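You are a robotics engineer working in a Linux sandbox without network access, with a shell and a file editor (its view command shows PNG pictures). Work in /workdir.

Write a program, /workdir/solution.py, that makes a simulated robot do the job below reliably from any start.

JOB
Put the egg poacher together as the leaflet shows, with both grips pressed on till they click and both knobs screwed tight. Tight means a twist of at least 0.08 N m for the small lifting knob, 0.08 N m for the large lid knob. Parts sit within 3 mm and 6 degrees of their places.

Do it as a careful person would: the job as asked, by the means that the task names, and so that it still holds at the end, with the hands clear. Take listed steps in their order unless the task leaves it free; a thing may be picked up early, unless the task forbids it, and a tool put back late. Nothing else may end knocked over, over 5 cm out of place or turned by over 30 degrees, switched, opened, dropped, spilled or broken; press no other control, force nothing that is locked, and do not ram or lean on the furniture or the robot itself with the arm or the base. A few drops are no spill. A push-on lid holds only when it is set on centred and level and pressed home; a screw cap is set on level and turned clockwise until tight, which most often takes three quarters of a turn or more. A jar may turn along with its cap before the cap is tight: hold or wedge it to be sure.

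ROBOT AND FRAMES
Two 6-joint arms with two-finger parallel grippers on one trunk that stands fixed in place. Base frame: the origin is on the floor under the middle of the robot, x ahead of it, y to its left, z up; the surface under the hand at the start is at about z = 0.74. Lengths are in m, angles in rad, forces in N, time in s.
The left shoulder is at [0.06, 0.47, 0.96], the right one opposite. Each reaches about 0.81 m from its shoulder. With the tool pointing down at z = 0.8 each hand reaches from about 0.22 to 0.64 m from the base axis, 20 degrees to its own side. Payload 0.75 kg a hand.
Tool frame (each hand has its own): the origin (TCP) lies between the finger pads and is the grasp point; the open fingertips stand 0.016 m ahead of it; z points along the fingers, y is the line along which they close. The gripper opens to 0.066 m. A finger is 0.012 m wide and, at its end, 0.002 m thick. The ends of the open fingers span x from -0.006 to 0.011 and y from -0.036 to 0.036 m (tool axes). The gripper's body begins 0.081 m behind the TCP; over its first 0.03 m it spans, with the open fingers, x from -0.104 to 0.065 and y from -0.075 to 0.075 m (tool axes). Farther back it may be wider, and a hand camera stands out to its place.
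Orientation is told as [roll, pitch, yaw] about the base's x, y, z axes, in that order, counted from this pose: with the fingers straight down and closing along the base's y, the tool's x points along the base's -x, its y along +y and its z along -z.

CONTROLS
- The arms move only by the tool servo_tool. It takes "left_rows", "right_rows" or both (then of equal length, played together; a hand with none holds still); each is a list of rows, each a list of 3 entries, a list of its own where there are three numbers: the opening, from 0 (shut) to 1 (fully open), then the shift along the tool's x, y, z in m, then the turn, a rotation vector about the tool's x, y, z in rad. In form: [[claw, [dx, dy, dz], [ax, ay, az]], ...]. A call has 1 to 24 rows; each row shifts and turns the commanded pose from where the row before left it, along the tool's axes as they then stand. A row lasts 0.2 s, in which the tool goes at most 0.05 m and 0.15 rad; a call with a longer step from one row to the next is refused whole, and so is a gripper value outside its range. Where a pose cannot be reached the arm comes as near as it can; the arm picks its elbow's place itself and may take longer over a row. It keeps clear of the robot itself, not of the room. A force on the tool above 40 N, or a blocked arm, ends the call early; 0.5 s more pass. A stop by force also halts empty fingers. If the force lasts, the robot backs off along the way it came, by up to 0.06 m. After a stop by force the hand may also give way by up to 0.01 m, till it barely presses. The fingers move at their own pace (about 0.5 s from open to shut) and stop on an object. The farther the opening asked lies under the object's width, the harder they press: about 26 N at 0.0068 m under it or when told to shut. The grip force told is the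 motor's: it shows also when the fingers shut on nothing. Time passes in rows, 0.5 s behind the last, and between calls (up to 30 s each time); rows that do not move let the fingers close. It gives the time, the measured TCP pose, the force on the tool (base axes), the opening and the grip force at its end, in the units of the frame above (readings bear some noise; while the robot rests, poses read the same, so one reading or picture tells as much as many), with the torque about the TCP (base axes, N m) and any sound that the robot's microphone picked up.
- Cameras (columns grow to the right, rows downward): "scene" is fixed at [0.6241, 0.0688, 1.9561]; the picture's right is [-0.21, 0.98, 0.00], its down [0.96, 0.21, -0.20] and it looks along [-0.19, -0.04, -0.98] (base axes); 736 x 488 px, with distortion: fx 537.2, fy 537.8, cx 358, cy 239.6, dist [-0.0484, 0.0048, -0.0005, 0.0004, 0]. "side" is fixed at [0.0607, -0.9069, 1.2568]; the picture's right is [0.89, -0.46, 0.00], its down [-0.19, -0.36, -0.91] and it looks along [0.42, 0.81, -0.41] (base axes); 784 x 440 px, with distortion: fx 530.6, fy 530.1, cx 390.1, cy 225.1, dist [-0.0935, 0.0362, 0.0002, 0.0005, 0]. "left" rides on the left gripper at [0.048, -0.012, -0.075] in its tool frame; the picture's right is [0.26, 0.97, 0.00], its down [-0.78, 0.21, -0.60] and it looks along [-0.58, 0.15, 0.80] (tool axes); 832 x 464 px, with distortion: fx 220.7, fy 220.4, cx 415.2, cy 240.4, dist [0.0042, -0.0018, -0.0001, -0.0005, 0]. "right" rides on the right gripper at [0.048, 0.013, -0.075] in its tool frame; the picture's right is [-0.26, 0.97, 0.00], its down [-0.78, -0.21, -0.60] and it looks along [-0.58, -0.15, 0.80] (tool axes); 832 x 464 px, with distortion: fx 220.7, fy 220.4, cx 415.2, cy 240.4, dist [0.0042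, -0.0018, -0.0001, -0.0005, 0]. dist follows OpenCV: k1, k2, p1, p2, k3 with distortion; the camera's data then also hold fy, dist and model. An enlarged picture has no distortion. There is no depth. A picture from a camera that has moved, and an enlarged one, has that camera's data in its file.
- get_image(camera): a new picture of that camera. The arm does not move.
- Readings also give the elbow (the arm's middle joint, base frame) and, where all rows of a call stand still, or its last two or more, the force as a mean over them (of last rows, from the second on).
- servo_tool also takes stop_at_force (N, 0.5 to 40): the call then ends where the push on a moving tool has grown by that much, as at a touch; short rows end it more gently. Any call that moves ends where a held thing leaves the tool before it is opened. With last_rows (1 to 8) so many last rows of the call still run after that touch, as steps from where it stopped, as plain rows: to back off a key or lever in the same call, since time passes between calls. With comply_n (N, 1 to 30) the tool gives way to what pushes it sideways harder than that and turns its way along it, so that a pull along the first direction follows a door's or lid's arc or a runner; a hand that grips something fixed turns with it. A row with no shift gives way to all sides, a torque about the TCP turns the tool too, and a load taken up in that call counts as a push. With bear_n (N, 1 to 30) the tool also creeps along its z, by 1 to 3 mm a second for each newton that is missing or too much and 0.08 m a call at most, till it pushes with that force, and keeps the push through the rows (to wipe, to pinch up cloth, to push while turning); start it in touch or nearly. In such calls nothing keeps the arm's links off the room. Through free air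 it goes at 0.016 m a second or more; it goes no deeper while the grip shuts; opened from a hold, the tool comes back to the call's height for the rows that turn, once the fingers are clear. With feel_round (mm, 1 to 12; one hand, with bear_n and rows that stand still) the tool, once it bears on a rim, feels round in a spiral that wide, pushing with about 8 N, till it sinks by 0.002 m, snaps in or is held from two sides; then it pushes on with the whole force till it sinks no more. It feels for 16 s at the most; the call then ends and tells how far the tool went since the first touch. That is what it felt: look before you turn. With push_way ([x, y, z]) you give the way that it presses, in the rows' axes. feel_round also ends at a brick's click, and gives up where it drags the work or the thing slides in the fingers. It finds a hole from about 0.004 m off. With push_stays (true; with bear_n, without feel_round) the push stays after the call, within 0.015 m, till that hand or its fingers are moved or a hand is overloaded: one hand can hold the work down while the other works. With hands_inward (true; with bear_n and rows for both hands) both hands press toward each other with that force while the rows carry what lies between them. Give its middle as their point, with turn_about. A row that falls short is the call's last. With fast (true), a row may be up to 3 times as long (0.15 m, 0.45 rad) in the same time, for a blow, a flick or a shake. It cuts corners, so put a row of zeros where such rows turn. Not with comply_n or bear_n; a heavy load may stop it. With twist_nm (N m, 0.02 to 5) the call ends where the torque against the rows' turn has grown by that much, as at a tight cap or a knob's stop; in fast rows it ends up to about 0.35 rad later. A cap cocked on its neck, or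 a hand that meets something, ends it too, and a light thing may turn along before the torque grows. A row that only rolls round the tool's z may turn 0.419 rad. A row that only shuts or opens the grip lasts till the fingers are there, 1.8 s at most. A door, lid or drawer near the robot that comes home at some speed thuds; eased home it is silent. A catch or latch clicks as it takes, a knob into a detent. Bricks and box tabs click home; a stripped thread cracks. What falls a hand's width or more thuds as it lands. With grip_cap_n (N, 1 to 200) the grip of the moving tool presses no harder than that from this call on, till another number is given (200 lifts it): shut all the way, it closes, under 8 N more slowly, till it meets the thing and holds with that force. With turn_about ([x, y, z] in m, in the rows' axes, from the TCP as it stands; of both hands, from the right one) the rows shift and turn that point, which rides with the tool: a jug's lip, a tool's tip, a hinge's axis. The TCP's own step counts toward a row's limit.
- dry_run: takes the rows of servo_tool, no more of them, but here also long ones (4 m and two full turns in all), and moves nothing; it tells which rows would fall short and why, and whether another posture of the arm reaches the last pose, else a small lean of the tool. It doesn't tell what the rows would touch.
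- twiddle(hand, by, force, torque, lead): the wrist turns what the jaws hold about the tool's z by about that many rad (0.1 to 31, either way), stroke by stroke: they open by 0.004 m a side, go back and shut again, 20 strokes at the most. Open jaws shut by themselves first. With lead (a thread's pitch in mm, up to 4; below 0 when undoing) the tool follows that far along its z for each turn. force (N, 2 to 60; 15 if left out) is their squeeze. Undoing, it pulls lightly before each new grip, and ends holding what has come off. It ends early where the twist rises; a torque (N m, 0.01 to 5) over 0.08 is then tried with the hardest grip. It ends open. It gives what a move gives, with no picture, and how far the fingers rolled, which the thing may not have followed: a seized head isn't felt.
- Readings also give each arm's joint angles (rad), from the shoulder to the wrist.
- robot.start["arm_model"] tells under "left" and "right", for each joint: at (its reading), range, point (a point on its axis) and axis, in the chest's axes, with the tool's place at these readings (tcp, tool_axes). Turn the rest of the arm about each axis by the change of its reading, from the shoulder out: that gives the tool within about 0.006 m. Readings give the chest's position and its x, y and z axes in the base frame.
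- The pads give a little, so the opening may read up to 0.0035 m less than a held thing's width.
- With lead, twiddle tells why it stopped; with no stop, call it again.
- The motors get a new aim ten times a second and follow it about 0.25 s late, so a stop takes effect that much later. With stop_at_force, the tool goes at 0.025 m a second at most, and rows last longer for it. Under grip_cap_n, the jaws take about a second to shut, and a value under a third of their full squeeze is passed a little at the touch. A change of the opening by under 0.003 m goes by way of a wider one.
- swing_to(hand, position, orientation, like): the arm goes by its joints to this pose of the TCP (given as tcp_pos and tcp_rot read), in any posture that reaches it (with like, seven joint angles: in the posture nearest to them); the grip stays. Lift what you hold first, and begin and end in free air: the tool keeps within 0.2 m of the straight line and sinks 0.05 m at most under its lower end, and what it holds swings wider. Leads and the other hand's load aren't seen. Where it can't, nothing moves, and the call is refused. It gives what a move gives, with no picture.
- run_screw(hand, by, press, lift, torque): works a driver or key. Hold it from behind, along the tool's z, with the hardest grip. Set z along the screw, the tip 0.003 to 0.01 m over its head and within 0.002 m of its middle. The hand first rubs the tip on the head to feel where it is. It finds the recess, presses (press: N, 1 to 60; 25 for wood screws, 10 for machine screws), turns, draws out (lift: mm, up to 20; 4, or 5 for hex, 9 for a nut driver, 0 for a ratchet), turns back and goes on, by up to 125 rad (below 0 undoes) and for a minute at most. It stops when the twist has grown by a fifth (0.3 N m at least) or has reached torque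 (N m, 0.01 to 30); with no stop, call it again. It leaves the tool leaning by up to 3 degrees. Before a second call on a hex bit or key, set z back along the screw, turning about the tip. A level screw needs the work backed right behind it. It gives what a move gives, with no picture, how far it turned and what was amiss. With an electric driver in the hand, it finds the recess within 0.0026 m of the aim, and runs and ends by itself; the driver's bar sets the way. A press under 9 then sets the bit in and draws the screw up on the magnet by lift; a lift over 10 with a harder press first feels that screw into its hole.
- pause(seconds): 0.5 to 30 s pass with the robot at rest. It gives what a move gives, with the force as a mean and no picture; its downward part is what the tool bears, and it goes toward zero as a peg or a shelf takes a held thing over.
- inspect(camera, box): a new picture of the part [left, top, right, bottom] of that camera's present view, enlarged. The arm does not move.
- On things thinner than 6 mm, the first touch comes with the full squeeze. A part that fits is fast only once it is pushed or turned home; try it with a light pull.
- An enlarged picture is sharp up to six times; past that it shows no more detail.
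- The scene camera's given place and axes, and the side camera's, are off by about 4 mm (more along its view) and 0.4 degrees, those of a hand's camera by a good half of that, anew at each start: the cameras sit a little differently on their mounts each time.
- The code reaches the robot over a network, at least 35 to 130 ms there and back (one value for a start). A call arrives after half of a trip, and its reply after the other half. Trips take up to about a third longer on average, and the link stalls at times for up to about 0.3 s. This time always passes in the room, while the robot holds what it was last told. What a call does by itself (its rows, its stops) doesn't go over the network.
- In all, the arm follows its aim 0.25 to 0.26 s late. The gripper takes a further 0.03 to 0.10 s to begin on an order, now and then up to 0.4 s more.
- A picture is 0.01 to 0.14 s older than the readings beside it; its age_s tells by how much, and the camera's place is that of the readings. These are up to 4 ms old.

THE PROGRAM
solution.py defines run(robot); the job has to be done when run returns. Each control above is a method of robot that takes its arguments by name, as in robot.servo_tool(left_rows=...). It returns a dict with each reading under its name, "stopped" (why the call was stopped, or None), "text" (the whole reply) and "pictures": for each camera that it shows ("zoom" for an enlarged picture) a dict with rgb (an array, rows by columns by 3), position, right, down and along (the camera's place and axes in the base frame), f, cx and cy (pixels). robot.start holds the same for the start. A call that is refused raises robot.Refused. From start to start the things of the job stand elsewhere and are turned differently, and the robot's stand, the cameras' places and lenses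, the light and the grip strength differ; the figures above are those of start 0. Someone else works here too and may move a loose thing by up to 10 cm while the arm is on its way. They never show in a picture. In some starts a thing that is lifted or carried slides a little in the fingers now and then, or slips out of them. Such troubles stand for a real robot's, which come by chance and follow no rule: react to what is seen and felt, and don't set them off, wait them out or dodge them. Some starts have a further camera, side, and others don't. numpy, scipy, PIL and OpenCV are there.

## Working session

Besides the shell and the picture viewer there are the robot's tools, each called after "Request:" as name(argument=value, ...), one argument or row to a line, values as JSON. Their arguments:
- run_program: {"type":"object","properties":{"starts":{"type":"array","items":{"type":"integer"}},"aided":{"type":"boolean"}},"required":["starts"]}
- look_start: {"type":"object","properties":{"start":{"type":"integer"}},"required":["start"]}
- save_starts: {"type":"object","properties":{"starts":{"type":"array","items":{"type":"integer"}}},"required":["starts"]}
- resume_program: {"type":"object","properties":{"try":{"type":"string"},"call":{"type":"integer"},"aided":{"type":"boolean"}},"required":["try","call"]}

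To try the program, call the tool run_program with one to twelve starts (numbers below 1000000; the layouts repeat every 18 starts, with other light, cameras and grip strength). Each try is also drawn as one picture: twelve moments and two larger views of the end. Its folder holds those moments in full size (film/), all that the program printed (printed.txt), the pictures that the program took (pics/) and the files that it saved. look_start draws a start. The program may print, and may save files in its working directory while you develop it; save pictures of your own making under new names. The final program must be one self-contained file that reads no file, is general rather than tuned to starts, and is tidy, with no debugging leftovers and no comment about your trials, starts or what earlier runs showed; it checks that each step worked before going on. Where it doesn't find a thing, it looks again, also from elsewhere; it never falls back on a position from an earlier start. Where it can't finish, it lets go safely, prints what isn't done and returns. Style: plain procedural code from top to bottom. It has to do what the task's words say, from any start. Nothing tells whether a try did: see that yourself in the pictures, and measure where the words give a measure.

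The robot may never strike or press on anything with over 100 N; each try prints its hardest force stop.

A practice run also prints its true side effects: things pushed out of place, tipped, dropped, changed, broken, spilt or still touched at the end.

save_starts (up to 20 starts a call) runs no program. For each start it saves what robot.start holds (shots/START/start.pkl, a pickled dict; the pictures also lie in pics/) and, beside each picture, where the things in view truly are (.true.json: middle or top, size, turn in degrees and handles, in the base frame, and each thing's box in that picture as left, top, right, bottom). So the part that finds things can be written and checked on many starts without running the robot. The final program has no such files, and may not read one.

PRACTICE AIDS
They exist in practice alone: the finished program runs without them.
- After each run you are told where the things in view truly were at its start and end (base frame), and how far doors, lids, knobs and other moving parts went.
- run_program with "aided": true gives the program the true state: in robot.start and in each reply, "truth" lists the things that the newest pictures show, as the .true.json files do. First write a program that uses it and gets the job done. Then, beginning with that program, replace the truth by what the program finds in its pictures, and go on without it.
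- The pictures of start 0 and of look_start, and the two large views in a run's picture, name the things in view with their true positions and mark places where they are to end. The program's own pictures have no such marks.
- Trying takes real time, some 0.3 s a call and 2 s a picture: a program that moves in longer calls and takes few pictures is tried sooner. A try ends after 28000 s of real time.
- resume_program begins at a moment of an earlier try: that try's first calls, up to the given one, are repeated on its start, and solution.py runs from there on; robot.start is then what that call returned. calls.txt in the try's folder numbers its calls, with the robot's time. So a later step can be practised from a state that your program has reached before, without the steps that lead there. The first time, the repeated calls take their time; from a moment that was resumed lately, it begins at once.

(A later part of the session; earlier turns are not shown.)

```bash
cd /workdir && ls && wc -l src/*.py && cat d.sh mk.sh && ls runs | tail -15 && ls runs/031_start730742
```

```text
b.txt
ba.pkl
ba.py
cm.py
crop.py
d.sh
dev.py
devtail.py
e.py
e1.py
e2.py
e3.py
e4.py
e5.py
e6.py
e7.py
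e8.py
e9.py
e_drop.py
e_tmp.py
ed.py
el.py
fb.py
fb.sh
fing.pkl
fing.py
gs.py
h1.py
h2.py
h3.py
hk.py
kin.py
mk.sh
mont.py
pics
pics.py
raw.py
replay.py
rg.sh
runs
shots
show.py
solution.py
src
src_v1
src_v2
src_v3
src_v4
src_v5
src_v6
src_v7
src_v8
src_v9
start0
t1.py
t10.py
t11.py
t2.py
t3.py
t4.py
t4b.py
t4c.py
t5.py
t6.py
t7.py
t8.py
t9.py
tr.sh
tri.py
v
xlib.py
   108 src/a_base.py
   178 src/b_shapes.py
    54 src/c_arm.py
   188 src/d_filter.py
   306 src/e_vision.py
   195 src/f_motion.py
   323 src/g_plan.py
   229 src/h_find.py
   241 src/i_hands.py
   394 src/j_job.py
  2216 total
#!/bin/bash
# d.sh 014:1 [dir]: compact debug log;  K=regex keeps only those things in obs lines
sed -E 's/ +/ /g; s/\[ /[/g; s/ \]/]/g; s/ camera//; s/(cup|grip) ([0-9])/\1\2/g; s/small knob/sk/g; s/large knob/lk/g; s/-0\.([] ])/0\1/g; s/([0-9])\.([] ])/\1\2/g' ${2:-/workdir/runs}/${1/:/_start}/dbg.txt | grep -v CHECKPOINT | python3 -c "
import sys,re,os
K=os.environ.get('K','.')
for l in sys.stdin:
    m=re.match(r'(.* obs \w+ )(.*)',l)
    if m: l=m[1]+'; '.join(p for p in m[2].split('; ') if re.match(K,p))
    print(l.rstrip()[:240])
" 2>/dev/null
#!/bin/bash
# mk.sh [experiment.py]: dev build of solution.py
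cd /workdir; ( echo 'import os; os.environ["OMP_NUM_THREADS"]=os.environ["OPENBLAS_NUM_THREADS"]="1"'; cat src/*.py $1 devtail.py ) > solution.py; python3 -c "import solution"
030_start900596
030_start905079
030_start942139
031_start151263
031_start157792
031_start165508
031_start393266
031_start420995
031_start526542
031_start5786
031_start693247
031_start704845
031_start730175
031_start730742
031_start836619
calls.txt
ck_fit_gripgrip1.pkl
ck_fit_gripgrip2.pkl
ck_get_bearings.pkl
dbg.txt
film
film.png
ov
pics
printed.txt
rec.pkl
solution.py
```

```bash
cd /workdir && cat src/a_base.py src/b_shapes.py
```

```text
"""Puts the egg poacher together: grips, cup plate, lifting knob, six cups, lid, lid knob.

The parts are found by fitting their outlines to pictures. One Kalman filter holds the poses of the parts and
cameras and the errors of both arms, so that every picture from a hand also tells where that hand truly is.
"""
import collections
import functools
import itertools

import cv2
import numpy as np
from scipy.linalg import block_diag, eigh
from scipy.spatial.transform import Rotation

cv2.setNumThreads(1)

MM = 0.001
DEG = np.pi / 180
UP = np.array([0.0, 0.0, 1.0])
HANDS = ("left", "right")
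SIDE = {"left": 1, "right": -1}
OTHER = {"left": "right", "right": "left"}
TABLE_Z = 0.740
BOARD_Z = 0.752
TIPPED = 45 * DEG


class Mishap(Exception):
    """Something is not as the step expects it."""


# ---------------------------------------------------------------- poses

def turn(vector):
    return cv2.Rodrigues(np.asarray(vector, float))[0]


def turn_z(angle):
    return turn([0, 0, angle])


def turn_vector(matrix):
    return Rotation.from_matrix(matrix).as_rotvec()


def frame(place=(0, 0, 0), axes=np.eye(3)):
    pose = np.eye(4)
    pose[:3, :3], pose[:3, 3] = axes, place
    return pose


def inverse(pose):
    return frame(-pose[:3, :3].T @ pose[:3, 3], pose[:3, :3].T)


def carry(pose, points):
    return np.asarray(points) @ pose[:3, :3].T + pose[:3, 3]


def nudged(pose, change):
    """The pose shifted by change[:3] and turned about its own origin by change[3:]."""
    return frame(pose[:3, 3] + change[:3], turn(change[3:]) @ pose[:3, :3])


def shifted(pose, shift):
    return frame(pose[:3, 3] + shift, pose[:3, :3])


def gap(pose, goal):
    """The change that nudges pose to goal."""
    return np.r_[goal[:3, 3] - pose[:3, 3], turn_vector(goal[:3, :3] @ pose[:3, :3].T)]


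def lever(offset):
    """Maps a small change at one point of a body to the same change at a point that lies offset away."""
    matrix = np.eye(6)
    matrix[:3, 3:] = [[0, offset[2], -offset[1]], [-offset[2], 0, offset[0]], [offset[1], -offset[0], 0]]
    return matrix


def length(vectors):
    return np.linalg.norm(vectors, axis=-1)


def unit(vectors):
    return vectors / np.maximum(length(vectors), 1e-12)[..., None]


def wrapped(angle, period=2 * np.pi):
    return (angle + period / 2) % period - period / 2


def heading(pose):
    return np.arctan2(pose[1, 0] - pose[0, 1], pose[0, 0] + pose[1, 1])


def tilt(pose):
    return np.arccos(np.clip(pose[2, 2], -1, 1))


def level(pose):
    return frame(pose[:3, 3], turn_z(heading(pose)))


def grid(xs, ys, z=0.0):
    return np.array([(x, y, z) for x in xs for y in ys])


# ---------------------------------------------------------------- shapes (given in mm)

def lathe(profile, sharp=(), at=(0, 0), holes=()):
    """A turned surface. The profile (radius, height) runs up the outside; sharp lists corners that show as lines."""
    points = np.array(profile, float) * MM
    steps = np.diff(points, axis=0)
    return {"points": points, "normals": unit(np.c_[steps[:, 1], -steps[:, 0]]), "sharp": sharp,
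            "at": np.array([*at, 0.0]) * MM, "holes": holes}


BLOCK_SIGNS = np.array(list(itertools.product((-1, 1), repeat=3)))
BLOCK_FACES = [np.flatnonzero(BLOCK_SIGNS[:, axis] == sign) for axis in range(3) for sign in (-1, 1)]
BLOCK_EDGES = [(*np.intersect1d(BLOCK_FACES[a], BLOCK_FACES[b]), a, b)
               for a, b in itertools.combinations(range(6), 2) if a // 2 != b // 2]


def block(corners, rounding=0.0, tracked=True):
    """A solid with six faces, swollen by the rounding; its corners come in the order of BLOCK_SIGNS."""
    corners = np.array(corners, float) * MM
    middles = np.array([corners[face].mean(0) for face in BLOCK_FACES])
    normals = unit(np.array([np.cross(corners[f[3]] - corners[f[0]], corners[f[2]] - corners[f[1]])
                             for f in BLOCK_FACES]))
    normals *= np.sign(np.sum(normals * (middles - corners.mean(0)), 1))[:, None]
    return {"corners": corners, "normals": normals, "offsets": np.sum(normals * middles, 1),
            "rounding": rounding * MM, "tracked": tracked}


def box(middle, size, rounding=0.0, tracked=True):
    return block(np.array(middle) + BLOCK_SIGNS * (np.array(size) / 2 - rounding), rounding, tracked)


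def shape(lathes=(), blocks=(), tint=None):
    points = [part["at"] + [r, 0, z] for part in lathes for r, z in part["points"]]
    points += [corner for part in blocks for corner in part["corners"]]
    middle = UP * (np.max(points, 0) + np.min(points, 0)) / 2
    return {"lathes": lathes, "blocks": blocks, "tint": tint, "middle": middle,
            "radius": length(np.array(points) - middle).max() + 3 * MM}


FINGER_BLADE = [(-18.3, 4.6, -31.4), (-1.55, 0, 15.5), (-18.3, 19.8, -31.4), (-1.55, 1.9, 15.5),
                (18.4, 4.6, -31.4), (8.35, 0, 15.5), (18.4, 19.8, -31.4), (8.35, 1.9, 15.5)]


def fingers(width):
    """The shape of a hand's fingers in its tool frame."""
    half, blocks = width / MM / 2, [box((0, 0, -80), (40, 160, 20), tracked=False)]
    for side in (-1, 1):
        blocks += [block((np.array(FINGER_BLADE) + [0, half, 0]) * [1, side, 1]),
                   box((15, side * (half + 15), -44), (20, 21, 20), tracked=False),
                   box((-3, side * (half + 16), -52), (46, 22, 38), tracked=False)]
    return shape(blocks=blocks)


@functools.lru_cache
def hand_solids(width):
    """The blocks that make up a whole hand, stacked; the tracked ones are the fingers' blades."""
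    body = [((52, 0, -80), (20, 44, 22)), ((-55, 0, -112), (100, 48, 56)), ((0, 0, -155), (70, 110, 150))]
    blocks = fingers(width)["blocks"] + [box(middle, size, tracked=False) for middle, size in body]
    return {key: np.array([part[key] for part in blocks]) for key in blocks[0]}


HOLE_RADIUS = 30.4
HOLE_ANGLES = np.radians(range(30, 360, 60))
HOLES = [(76 * np.cos(angle), 76 * np.sin(angle)) for angle in HOLE_ANGLES]
SHAPES = {
    "board": shape(blocks=[box((0, 0, 6), (350, 900, 12), 2.5)], tint="light"),
    "pan": shape([lathe([(0, 0), (106.5, 0), (112.6, 6), (112.6, 43), (119.8, 45), (119.8, 62), (124, 63.7), (124, 64),
                         (119, 64), (117, 61), (117, 47), (110, 47), (110, 8), (106, 4), (0, 4)],
                        sharp=(7, 8, 10, 11, 13))],
                 [part for side in (-1, 1) for part in (box((side * 139.3, 0, 50.2), (46, 53.9, 3.4), 0.6),
                                                        box((side * 150, 0, 57), (5.4, 39.8, 13), 0.8))]),
    "plate": shape([lathe([(0, 0), (115.3, 0), (115.3, 2.9), (9.8, 2.9), (9.8, 14.2), (8.8, 15.2), (2.9, 15.2),
                           (2.9, 24), (2, 25), (0, 25)], sharp=(2,), holes=HOLES)]
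                   + [lathe([(HOLE_RADIUS + 0.1, 2.9), (HOLE_RADIUS, 2.9), (HOLE_RADIUS, 0), (HOLE_RADIUS + 0.1, 0)],
                            sharp=(1,), at=at) for at in HOLES]),
    "lid": shape([lathe([(113, 0), (116, 0), (116, 8), (123.9, 9.2), (123.9, 9.6), (115.7, 11.6), (115.7, 21.1),
                         (112.7, 21.3), (113, 0), (116, 0)], sharp=(4, 6, 7)),
                  lathe([(0, 48.2), (10.8, 48.2), (10.8, 59.8), (9.8, 60.8), (2.9, 60.8), (2.9, 68.8), (2, 69.8),
                         (0, 69.8)])]),
    "cup": shape([lathe([(0, 0), (16.7, 0), (23.3, 6), (28, 17), (29, 27.3), (34.9, 27.3), (34.9, 29.1), (27.4, 29.1),
                         (25.5, 17), (21, 7), (16, 2), (0, 2)], sharp=(6, 7))],
                 [box((31, 0, 37.9), (3.7, 15.8, 20), 1)], "yellow"),
    "grip": shape(blocks=[box((0, 0, 11), (26, 70, 22), 4.2)], tint="red"),
    "small knob": shape([lathe([(0, 0), (9, 0), (9, 4.6), (13, 10.2), (13, 23), (10, 26), (0, 26)], sharp=(5,))],
                        tint="red"),
    "large knob": shape([lathe([(0, 0), (10.5, 0), (10.5, 5), (20, 10.4), (20, 24.8), (17, 28), (0, 28)], sharp=(5,))],
                        tint="grey"),
}


def spread(start, end, spacing):
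    count = int(np.clip(length(end - start) / spacing, 1, 40))
    return start + (np.arange(count)[:, None] + 0.5) / count * (end - start)


def lathe_lines(part, eye, spacing):
    """Yields points, directions and outward normals of the lines that show from the eye, and which are outline."""
    points, normals, eye = part["points"], part["normals"], eye - part["at"]
    for index in range(1, len(points) - 1):
        (radius, height), before, after = points[index], normals[index - 1], normals[index]
        if before[0] * after[1] - before[1] * after[0] <= 0 and index not in part["sharp"]:
            continue
        angles = np.linspace(0, 2 * np.pi, int(np.clip(2 * np.pi * radius / spacing, 6, 240)), endpoint=False)
        out = np.c_[np.cos(angles), np.sin(angles), 0 * angles]
        faces = [n[0] * (out @ eye - radius) + n[1] * (eye[2] - height) > 0 for n in (before, after)]
        outline = faces[0] != faces[1]
        shown = faces[0] | faces[1] if index in part["sharp"] else outline
        out, mean = out[shown], unit(before + after)
        yield (part["at"] + radius * out + height * UP, out[:, [1, 0, 2]] * [-1, 1, 0], mean[0] * out + mean[1] * UP,
               outline[shown])
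    for start, end, normal in zip(points, points[1:], normals):
        if normal[0] < 0.1 or length(end - start) < 3 * MM:
            continue
        cosine = (start[0] + normal[1] * (start[1] - eye[2]) / normal[0]) / max(length(eye[:2]), 1e-9)
        for sign in (-1, 1) if abs(cosine) < 0.95 else ():
            angle = np.arctan2(eye[1], eye[0]) + sign * np.arccos(cosine)
            out = np.array([np.cos(angle), np.sin(angle), 0])
            low, high = start[0] * out + start[1] * UP, end[0] * out + end[1] * UP
            yield part["at"] + spread(low, high, spacing), unit(high - low), normal[0] * out + normal[1] * UP, True


def block_lines(part, eye, spacing, alone):
    faces = part["normals"] @ eye > part["offsets"] + part["rounding"]
    for first, second, a, b in BLOCK_EDGES if part["tracked"] else ():
        if faces[a] != faces[b]:
            start, end = part["corners"][first], part["corners"][second]
            out = unit(np.cross(end - start, start - eye))
            out *= np.sign(out @ (part["normals"][a] + part["normals"][b]))
            yield spread(start, end, spacing) + part["rounding"] * out, unit(end - start), out, alone


def shape_lines(form, eye, spacing):
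    pieces = [piece for part in form["lathes"] for piece in lathe_lines(part, eye, spacing)]
    pieces += [piece for part in form["blocks"] for piece in block_lines(part, eye, spacing / 2, not form["lathes"])]
    points, ways, outs = (np.concatenate([np.broadcast_to(p[k], p[0].shape) for p in pieces]) for k in range(3))
    return points, ways, outs, np.concatenate([np.broadcast_to(p[3], len(p[0])) for p in pieces])


def lathe_hides(part, eye, rays):
    eye = eye - part["at"]
    (r0, z0), (r1, z1) = part["points"][:-1].T, part["points"][1:].T
    flat = z0 == z1
    slope = (r1 - r0) / np.where(flat, 1, z1 - z0)
    base, rise = r0 + slope * (eye[2] - z0), slope * rays[:, 2:]
    a = np.sum(rays[:, :2] ** 2, 1)[:, None] - rise ** 2
    b = (rays[:, :2] @ eye[:2])[:, None] - base * rise
    with np.errstate(invalid="ignore", divide="ignore"):
        root = np.sqrt(b * b - a * (eye[:2] @ eye[:2] - base ** 2))
        part_way = np.stack([(-b - root) / a, (-b + root) / a])
        heights = eye[2] + part_way * rays[:, 2:]
        walls = (part_way > 0) & (part_way < 1) & ((heights - z0) * (heights - z1) < 0)
        part_way = (z0[flat] - eye[2]) / rays[:, 2:]
        spots = eye[:2] + part_way[..., None] * rays[:, None, :2]
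        floors = (part_way > 0) & (part_way < 1) & ((length(spots) - r0[flat]) * (length(spots) - r1[flat]) < 0)
        for hole in part["holes"]:
            floors &= length(spots - np.array(hole) * MM) > HOLE_RADIUS * MM
    return walls.any((0, 2)) | floors.any(1)


def block_hides(part, eye, rays, margin):
    room = part["offsets"] + 0.6 * part["rounding"] + margin - part["normals"] @ eye
    pace = rays @ part["normals"].T
    part_way = room / np.where(pace == 0, 1e-12, pace)
    return np.where(pace < 0, part_way, 0).max(1).clip(0) < np.where(pace >= 0, part_way, 1).min(1).clip(max=1)


def shape_hides(form, eye, points, margin=0.0):
    """Which points the shape hides from the eye; all in the shape's frame."""
    rays = points - eye
    nearest = np.clip(rays @ (form["middle"] - eye) / np.sum(rays ** 2, 1), 0, 1)
    hidden = length(eye + nearest[:, None] * rays - form["middle"]) < form["radius"]
    if hidden.any():
        rays = rays[hidden]
        hidden[hidden] = np.any([lathe_hides(part, eye, rays) for part in form["lathes"]]
                                + [block_hides(part, eye, rays, margin) for part in form["blocks"]], axis=0)
    return hidden
```

```bash
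cd /workdir && cat src/c_arm.py src/d_filter.py
```

```text
# ---------------------------------------------------------------- the arms' geometry

FULL_OPENING = 0.066
TOOL_DOWN = np.diag([-1.0, 1.0, -1.0])
SHOULDER = {hand: np.array([0.06, 0.47 * SIDE[hand], 0.96]) for hand in HANDS}
UPPER_ARM = np.array([0.0596, 0.0, 0.3])
FOREARM = 0.3
WRIST_TO_TCP = 0.1997
JOINT_AXES = np.eye(3)[[2, 1, 1, 2, 1, 2]]
JOINT_LINKS = np.array([0 * UP, UPPER_ARM, FOREARM * UP, 0 * UP, 0 * UP, WRIST_TO_TCP * UP])
JOINT_LOW = np.array([-3.054, -1.815, 0.035, -3.054, -1.833, -3.054])
JOINT_HIGH = np.array([3.054, 1.222, 3.107, 3.054, 2.199, 3.054])


def read_pose(reading, hand):
    axes = Rotation.from_euler("xyz", reading[hand + "_tcp_rot"]).as_matrix() @ TOOL_DOWN
    return frame(reading[hand + "_tcp_pos"], axes)


def read_joints(reading, hand):
    return solve_arm(hand, read_pose(reading, hand))


def arm_chain(hand, joints):
    """A point on each joint's axis, the axes, and the tool's pose."""
    place, axes, points, ways = SHOULDER[hand], np.eye(3), [], []
    for angle, axis, link in zip(joints, JOINT_AXES, JOINT_LINKS):
        points.append(place)
        ways.append(axes @ axis)
        axes = axes @ turn(angle * axis)
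        place = place + axes @ link
    return np.array(points), np.array(ways), frame(place, axes)


def arm_jacobian(hand, joints):
    points, ways, tool = arm_chain(hand, joints)
    return np.c_[np.cross(ways, tool[:3, 3] - points), ways].T


def wrist_offset(hand, pose):
    return pose[:3, 3] - WRIST_TO_TCP * pose[:3, 2] - SHOULDER[hand]


def solve_arm(hand, pose):
    """The joint angles for a tool pose, with the elbow up; the arm is stretched toward what it cannot reach."""
    wrist, upper = wrist_offset(hand, pose), length(UPPER_ARM)
    bend = np.arccos(np.clip((wrist @ wrist - upper ** 2 - FOREARM ** 2) / (2 * upper * FOREARM), -1, 1))
    slant = np.arctan2(length(wrist[:2]), wrist[2]) - np.arctan2(FOREARM * np.sin(bend), upper + FOREARM * np.cos(bend))
    waist, crank = np.arctan2(wrist[1], wrist[0]), np.arctan2(UPPER_ARM[0], UPPER_ARM[2])
    rest = (turn_z(waist) @ turn([0, slant + bend, 0])).T @ pose[:3, :3]
    return np.array([waist, slant - crank, bend + crank, np.arctan2(rest[1, 2], rest[0, 2]),
                     np.arccos(np.clip(rest[2, 2], -1, 1)), np.arctan2(rest[2, 1], -rest[2, 0])])


# ---------------------------------------------------------------- what is believed about the world

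CUPS = [f"cup {n}" for n in range(1, 7)]
GRIPS = ["grip 1", "grip 2"]
KNOBS = ["small knob", "large knob"]
LARGE = ["pan", "plate", "lid"]
FASTENED = GRIPS + KNOBS
THINGS = ["board"] + LARGE + GRIPS + CUPS + KNOBS
KIND = {name: name.rstrip(" 123456") for name in THINGS}

# An arm's errors, six numbers each: its joints' offsets, their sag, and a rest at the tool that changes as it moves.
OFFSET_SPREAD = np.array([1.0, 1.5, 2.0, 2.5, 2.5, 3.0]) * DEG
SAG_SPREAD = np.array([0.01, 0.25, 0.25, 0.2, 0.2, 0.1]) * DEG
REST_SPREAD = np.repeat([0.4 * MM, 0.12 * DEG], 3)

SIZES = {name: 6 for name in THINGS + ["scene", "left camera", "right camera", "left base", "right base"]}
SIZES.update(left=18, right=18)
SLOT = {name: slice(end - size, end) for (name, size), end in zip(SIZES.items(), np.cumsum(list(SIZES.values())))}
COUNT = sum(SIZES.values())

# How far a thing may stray unseen: standing loose, when it is gripped or let go, and sliding in the fingers.
LOOSE = np.array([2 * MM, 2 * MM, 0.2 * MM, 0.1 * DEG, 0.1 * DEG, 2 * DEG])
HANDLED = np.repeat([1.2 * MM, 2.5 * DEG], 3)
SLIDING = np.array([3 * MM, 0.3 * MM, 3 * MM, 1 * DEG, 6 * DEG, 1 * DEG])

belief = {}


def start_belief(start):
    belief.update(value={}, holder=dict.fromkeys(THINGS), cov=np.zeros((COUNT, COUNT)), lost={}, missed=set(),
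                  felt={}, reading=start, joints={hand: read_joints(start, hand) for hand in HANDS})
    believe("scene", camera_pose(start["pictures"]["scene"]), [5 * MM, 5 * MM, 10 * MM] + [0.5 * DEG] * 3)
    for hand in HANDS:
        mount = inverse(read_pose(start, hand)) @ camera_pose(start["pictures"][hand])
        believe(hand + " camera", mount, [2.5 * MM] * 3 + [0.25 * DEG] * 3, hand)
        believe(hand + " base", frame(SHOULDER[hand]), [4 * MM] * 3 + [0.25 * DEG] * 3)
        believe(hand, np.zeros(18), np.r_[OFFSET_SPREAD, SAG_SPREAD, REST_SPREAD])
        # The joints' errors turn the tool by degrees but shift it by millimetres only.
        filter_update(locate(hand)[1][:3], np.zeros(3), np.full(3, 7 * MM))


def believe(name, value, spread, holder=None):
    """Starts afresh on one entry. The pose of a thing with a holder counts in that hand's or part's frame."""
    belief["value"][name], belief["holder"][name] = value, holder
    belief["cov"][SLOT[name]] = 0
    belief["cov"][:, SLOT[name]] = 0
    doubt(name, spread)


def doubt(name, spread):
    belief["cov"][SLOT[name], SLOT[name]] += np.diag(np.square(spread))


def doubt_turn(name, spread):
    """Allows for a part having turned about its own axis."""
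    belief["cov"][SLOT[name], SLOT[name]][3:, 3:] += np.outer(*2 * [spread * belief["value"][name][:3, 2]])


def snapshot():
    return {key: belief[key].copy() for key in ("value", "holder", "cov")}


def recall(saved):
    belief.update({key: entry.copy() for key, entry in saved.items()})


def known(names=THINGS):
    return [name for name in names if name in belief["value"]]


def forget(name):
    belief["lost"][name] = pose_of(name)
    belief["holder"][name] = None
    del belief["value"][name]


def riders(name):
    """All that a hand or a part carries, directly or not."""
    return [rider for other in known() if belief["holder"][other] == name for rider in (other, *riders(other))]


def take_reading(reading):
    """Takes new joint readings; the farther an arm has gone, the less is known of the rest of its error."""
    belief["reading"] = reading
    for hand in HANDS:
        joints = read_joints(reading, hand)
        keep = 0.93 * np.exp(-length(joints - belief["joints"][hand]))
        rest = slice(SLOT[hand].stop - 6, SLOT[hand].stop)
        belief["joints"][hand] = joints
        belief["value"][hand] = belief["value"][hand] * np.repeat([1, 1, keep], 6)
        belief["cov"][rest] *= keep
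        belief["cov"][:, rest] *= keep
        belief["cov"][rest, rest] += np.diag(REST_SPREAD ** 2) * (1 - keep ** 2)


def joint_loads(hand, joints):
    """How hard the arm's weight turns each joint, as a share of the most that it can."""
    points, ways, tool = arm_chain(hand, joints)
    masses = [(1, 0.8, (points[1] + 2 * points[2]) / 3), (2, 0.75, (points[2] + points[3]) / 2),
              (5, 0.6, carry(tool, [-0.015, 0, -0.1]))]
    torques = [sum(mass * np.cross(at - point, -UP) @ way for last, mass, at in masses if last >= joint)
               for joint, (point, way) in enumerate(zip(points, ways))]
    return np.array(torques) / [1, 0.85, 0.35, 0.06, 0.06, 0.009]


def joint_errors(hand, joints):
    errors = belief["value"][hand]
    return errors[:6] + errors[6:12] * joint_loads(hand, joints)


def base_error(hand):
    return belief["value"][hand + " base"] @ frame(-SHOULDER[hand])


def locate_tool(hand):
    joints = belief["joints"][hand]
    bent = joints + joint_errors(hand, joints)
    pose = nudged(base_error(hand) @ arm_chain(hand, bent)[2], belief["value"][hand][12:])
    slope, jacobian = np.zeros((6, COUNT)), arm_jacobian(hand, bent)
    slope[:, SLOT[hand]] = np.c_[jacobian, jacobian * joint_loads(hand, joints), np.eye(6)]
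    slope[:, SLOT[hand + " base"]] = lever(pose[:3, 3] - SHOULDER[hand])
    return pose, slope


def joints_for(hand, pose):
    """What the joints read when the tool truly is at this pose."""
    bent = solve_arm(hand, inverse(base_error(hand)) @ nudged(pose, -belief["value"][hand][12:]))
    return bent - joint_errors(hand, bent)


def locate(name):
    """The pose of a hand, camera or thing in the world, and how it changes with the filter's numbers."""
    if name in HANDS:
        return locate_tool(name)
    pose, slope, axes = belief["value"][name], np.zeros((6, COUNT)), np.eye(3)
    if belief["holder"][name]:
        holder, slope = locate(belief["holder"][name])
        pose, axes = holder @ pose, holder[:3, :3]
        slope = lever(pose[:3, 3] - holder[:3, 3]) @ slope
    slope[:, SLOT[name]] = np.kron(np.eye(2), axes)
    return pose, slope


def pose_of(name):
    return locate(name)[0]


def place_of(name):
    return pose_of(name)[:3, 3]


def hand_over(name, holder, spread):
    """From now on the part rides with this hand or part, or with none."""
    pose, slope = locate(name)
    if holder:
        base, base_slope = locate(holder)
        slope = np.kron(np.eye(2), base[:3, :3].T) @ (slope - lever(pose[:3, 3] - base[:3, 3]) @ base_slope)
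        pose = inverse(base) @ pose
    mapping = np.eye(COUNT)
    mapping[SLOT[name]] = slope
    belief["cov"] = mapping @ belief["cov"] @ mapping.T
    belief["value"][name], belief["holder"][name] = pose, holder
    doubt(name, spread)


def changed(values, change):
    return {name: value + change[SLOT[name]] if name in HANDS else nudged(value, change[SLOT[name]])
            for name, value in values.items()}


def filter_gain(slope, weight):
    """The gain for measurements of slope @ state whose inverse covariance is weight."""
    spread = belief["cov"] @ slope.T
    return np.linalg.solve((np.eye(len(slope)) + weight @ slope @ spread).T, spread.T).T


def filter_narrow(gain, slope, weight):
    cov = belief["cov"] - gain @ weight @ slope @ belief["cov"]
    belief["cov"] = (cov + cov.T) / 2


def filter_update(slope, misses, spread):
    weight = np.diag(1 / np.square(spread))
    gain = filter_gain(slope, weight)
    belief["value"] = changed(belief["value"], gain @ weight @ misses)
    filter_narrow(gain, slope, weight)
```

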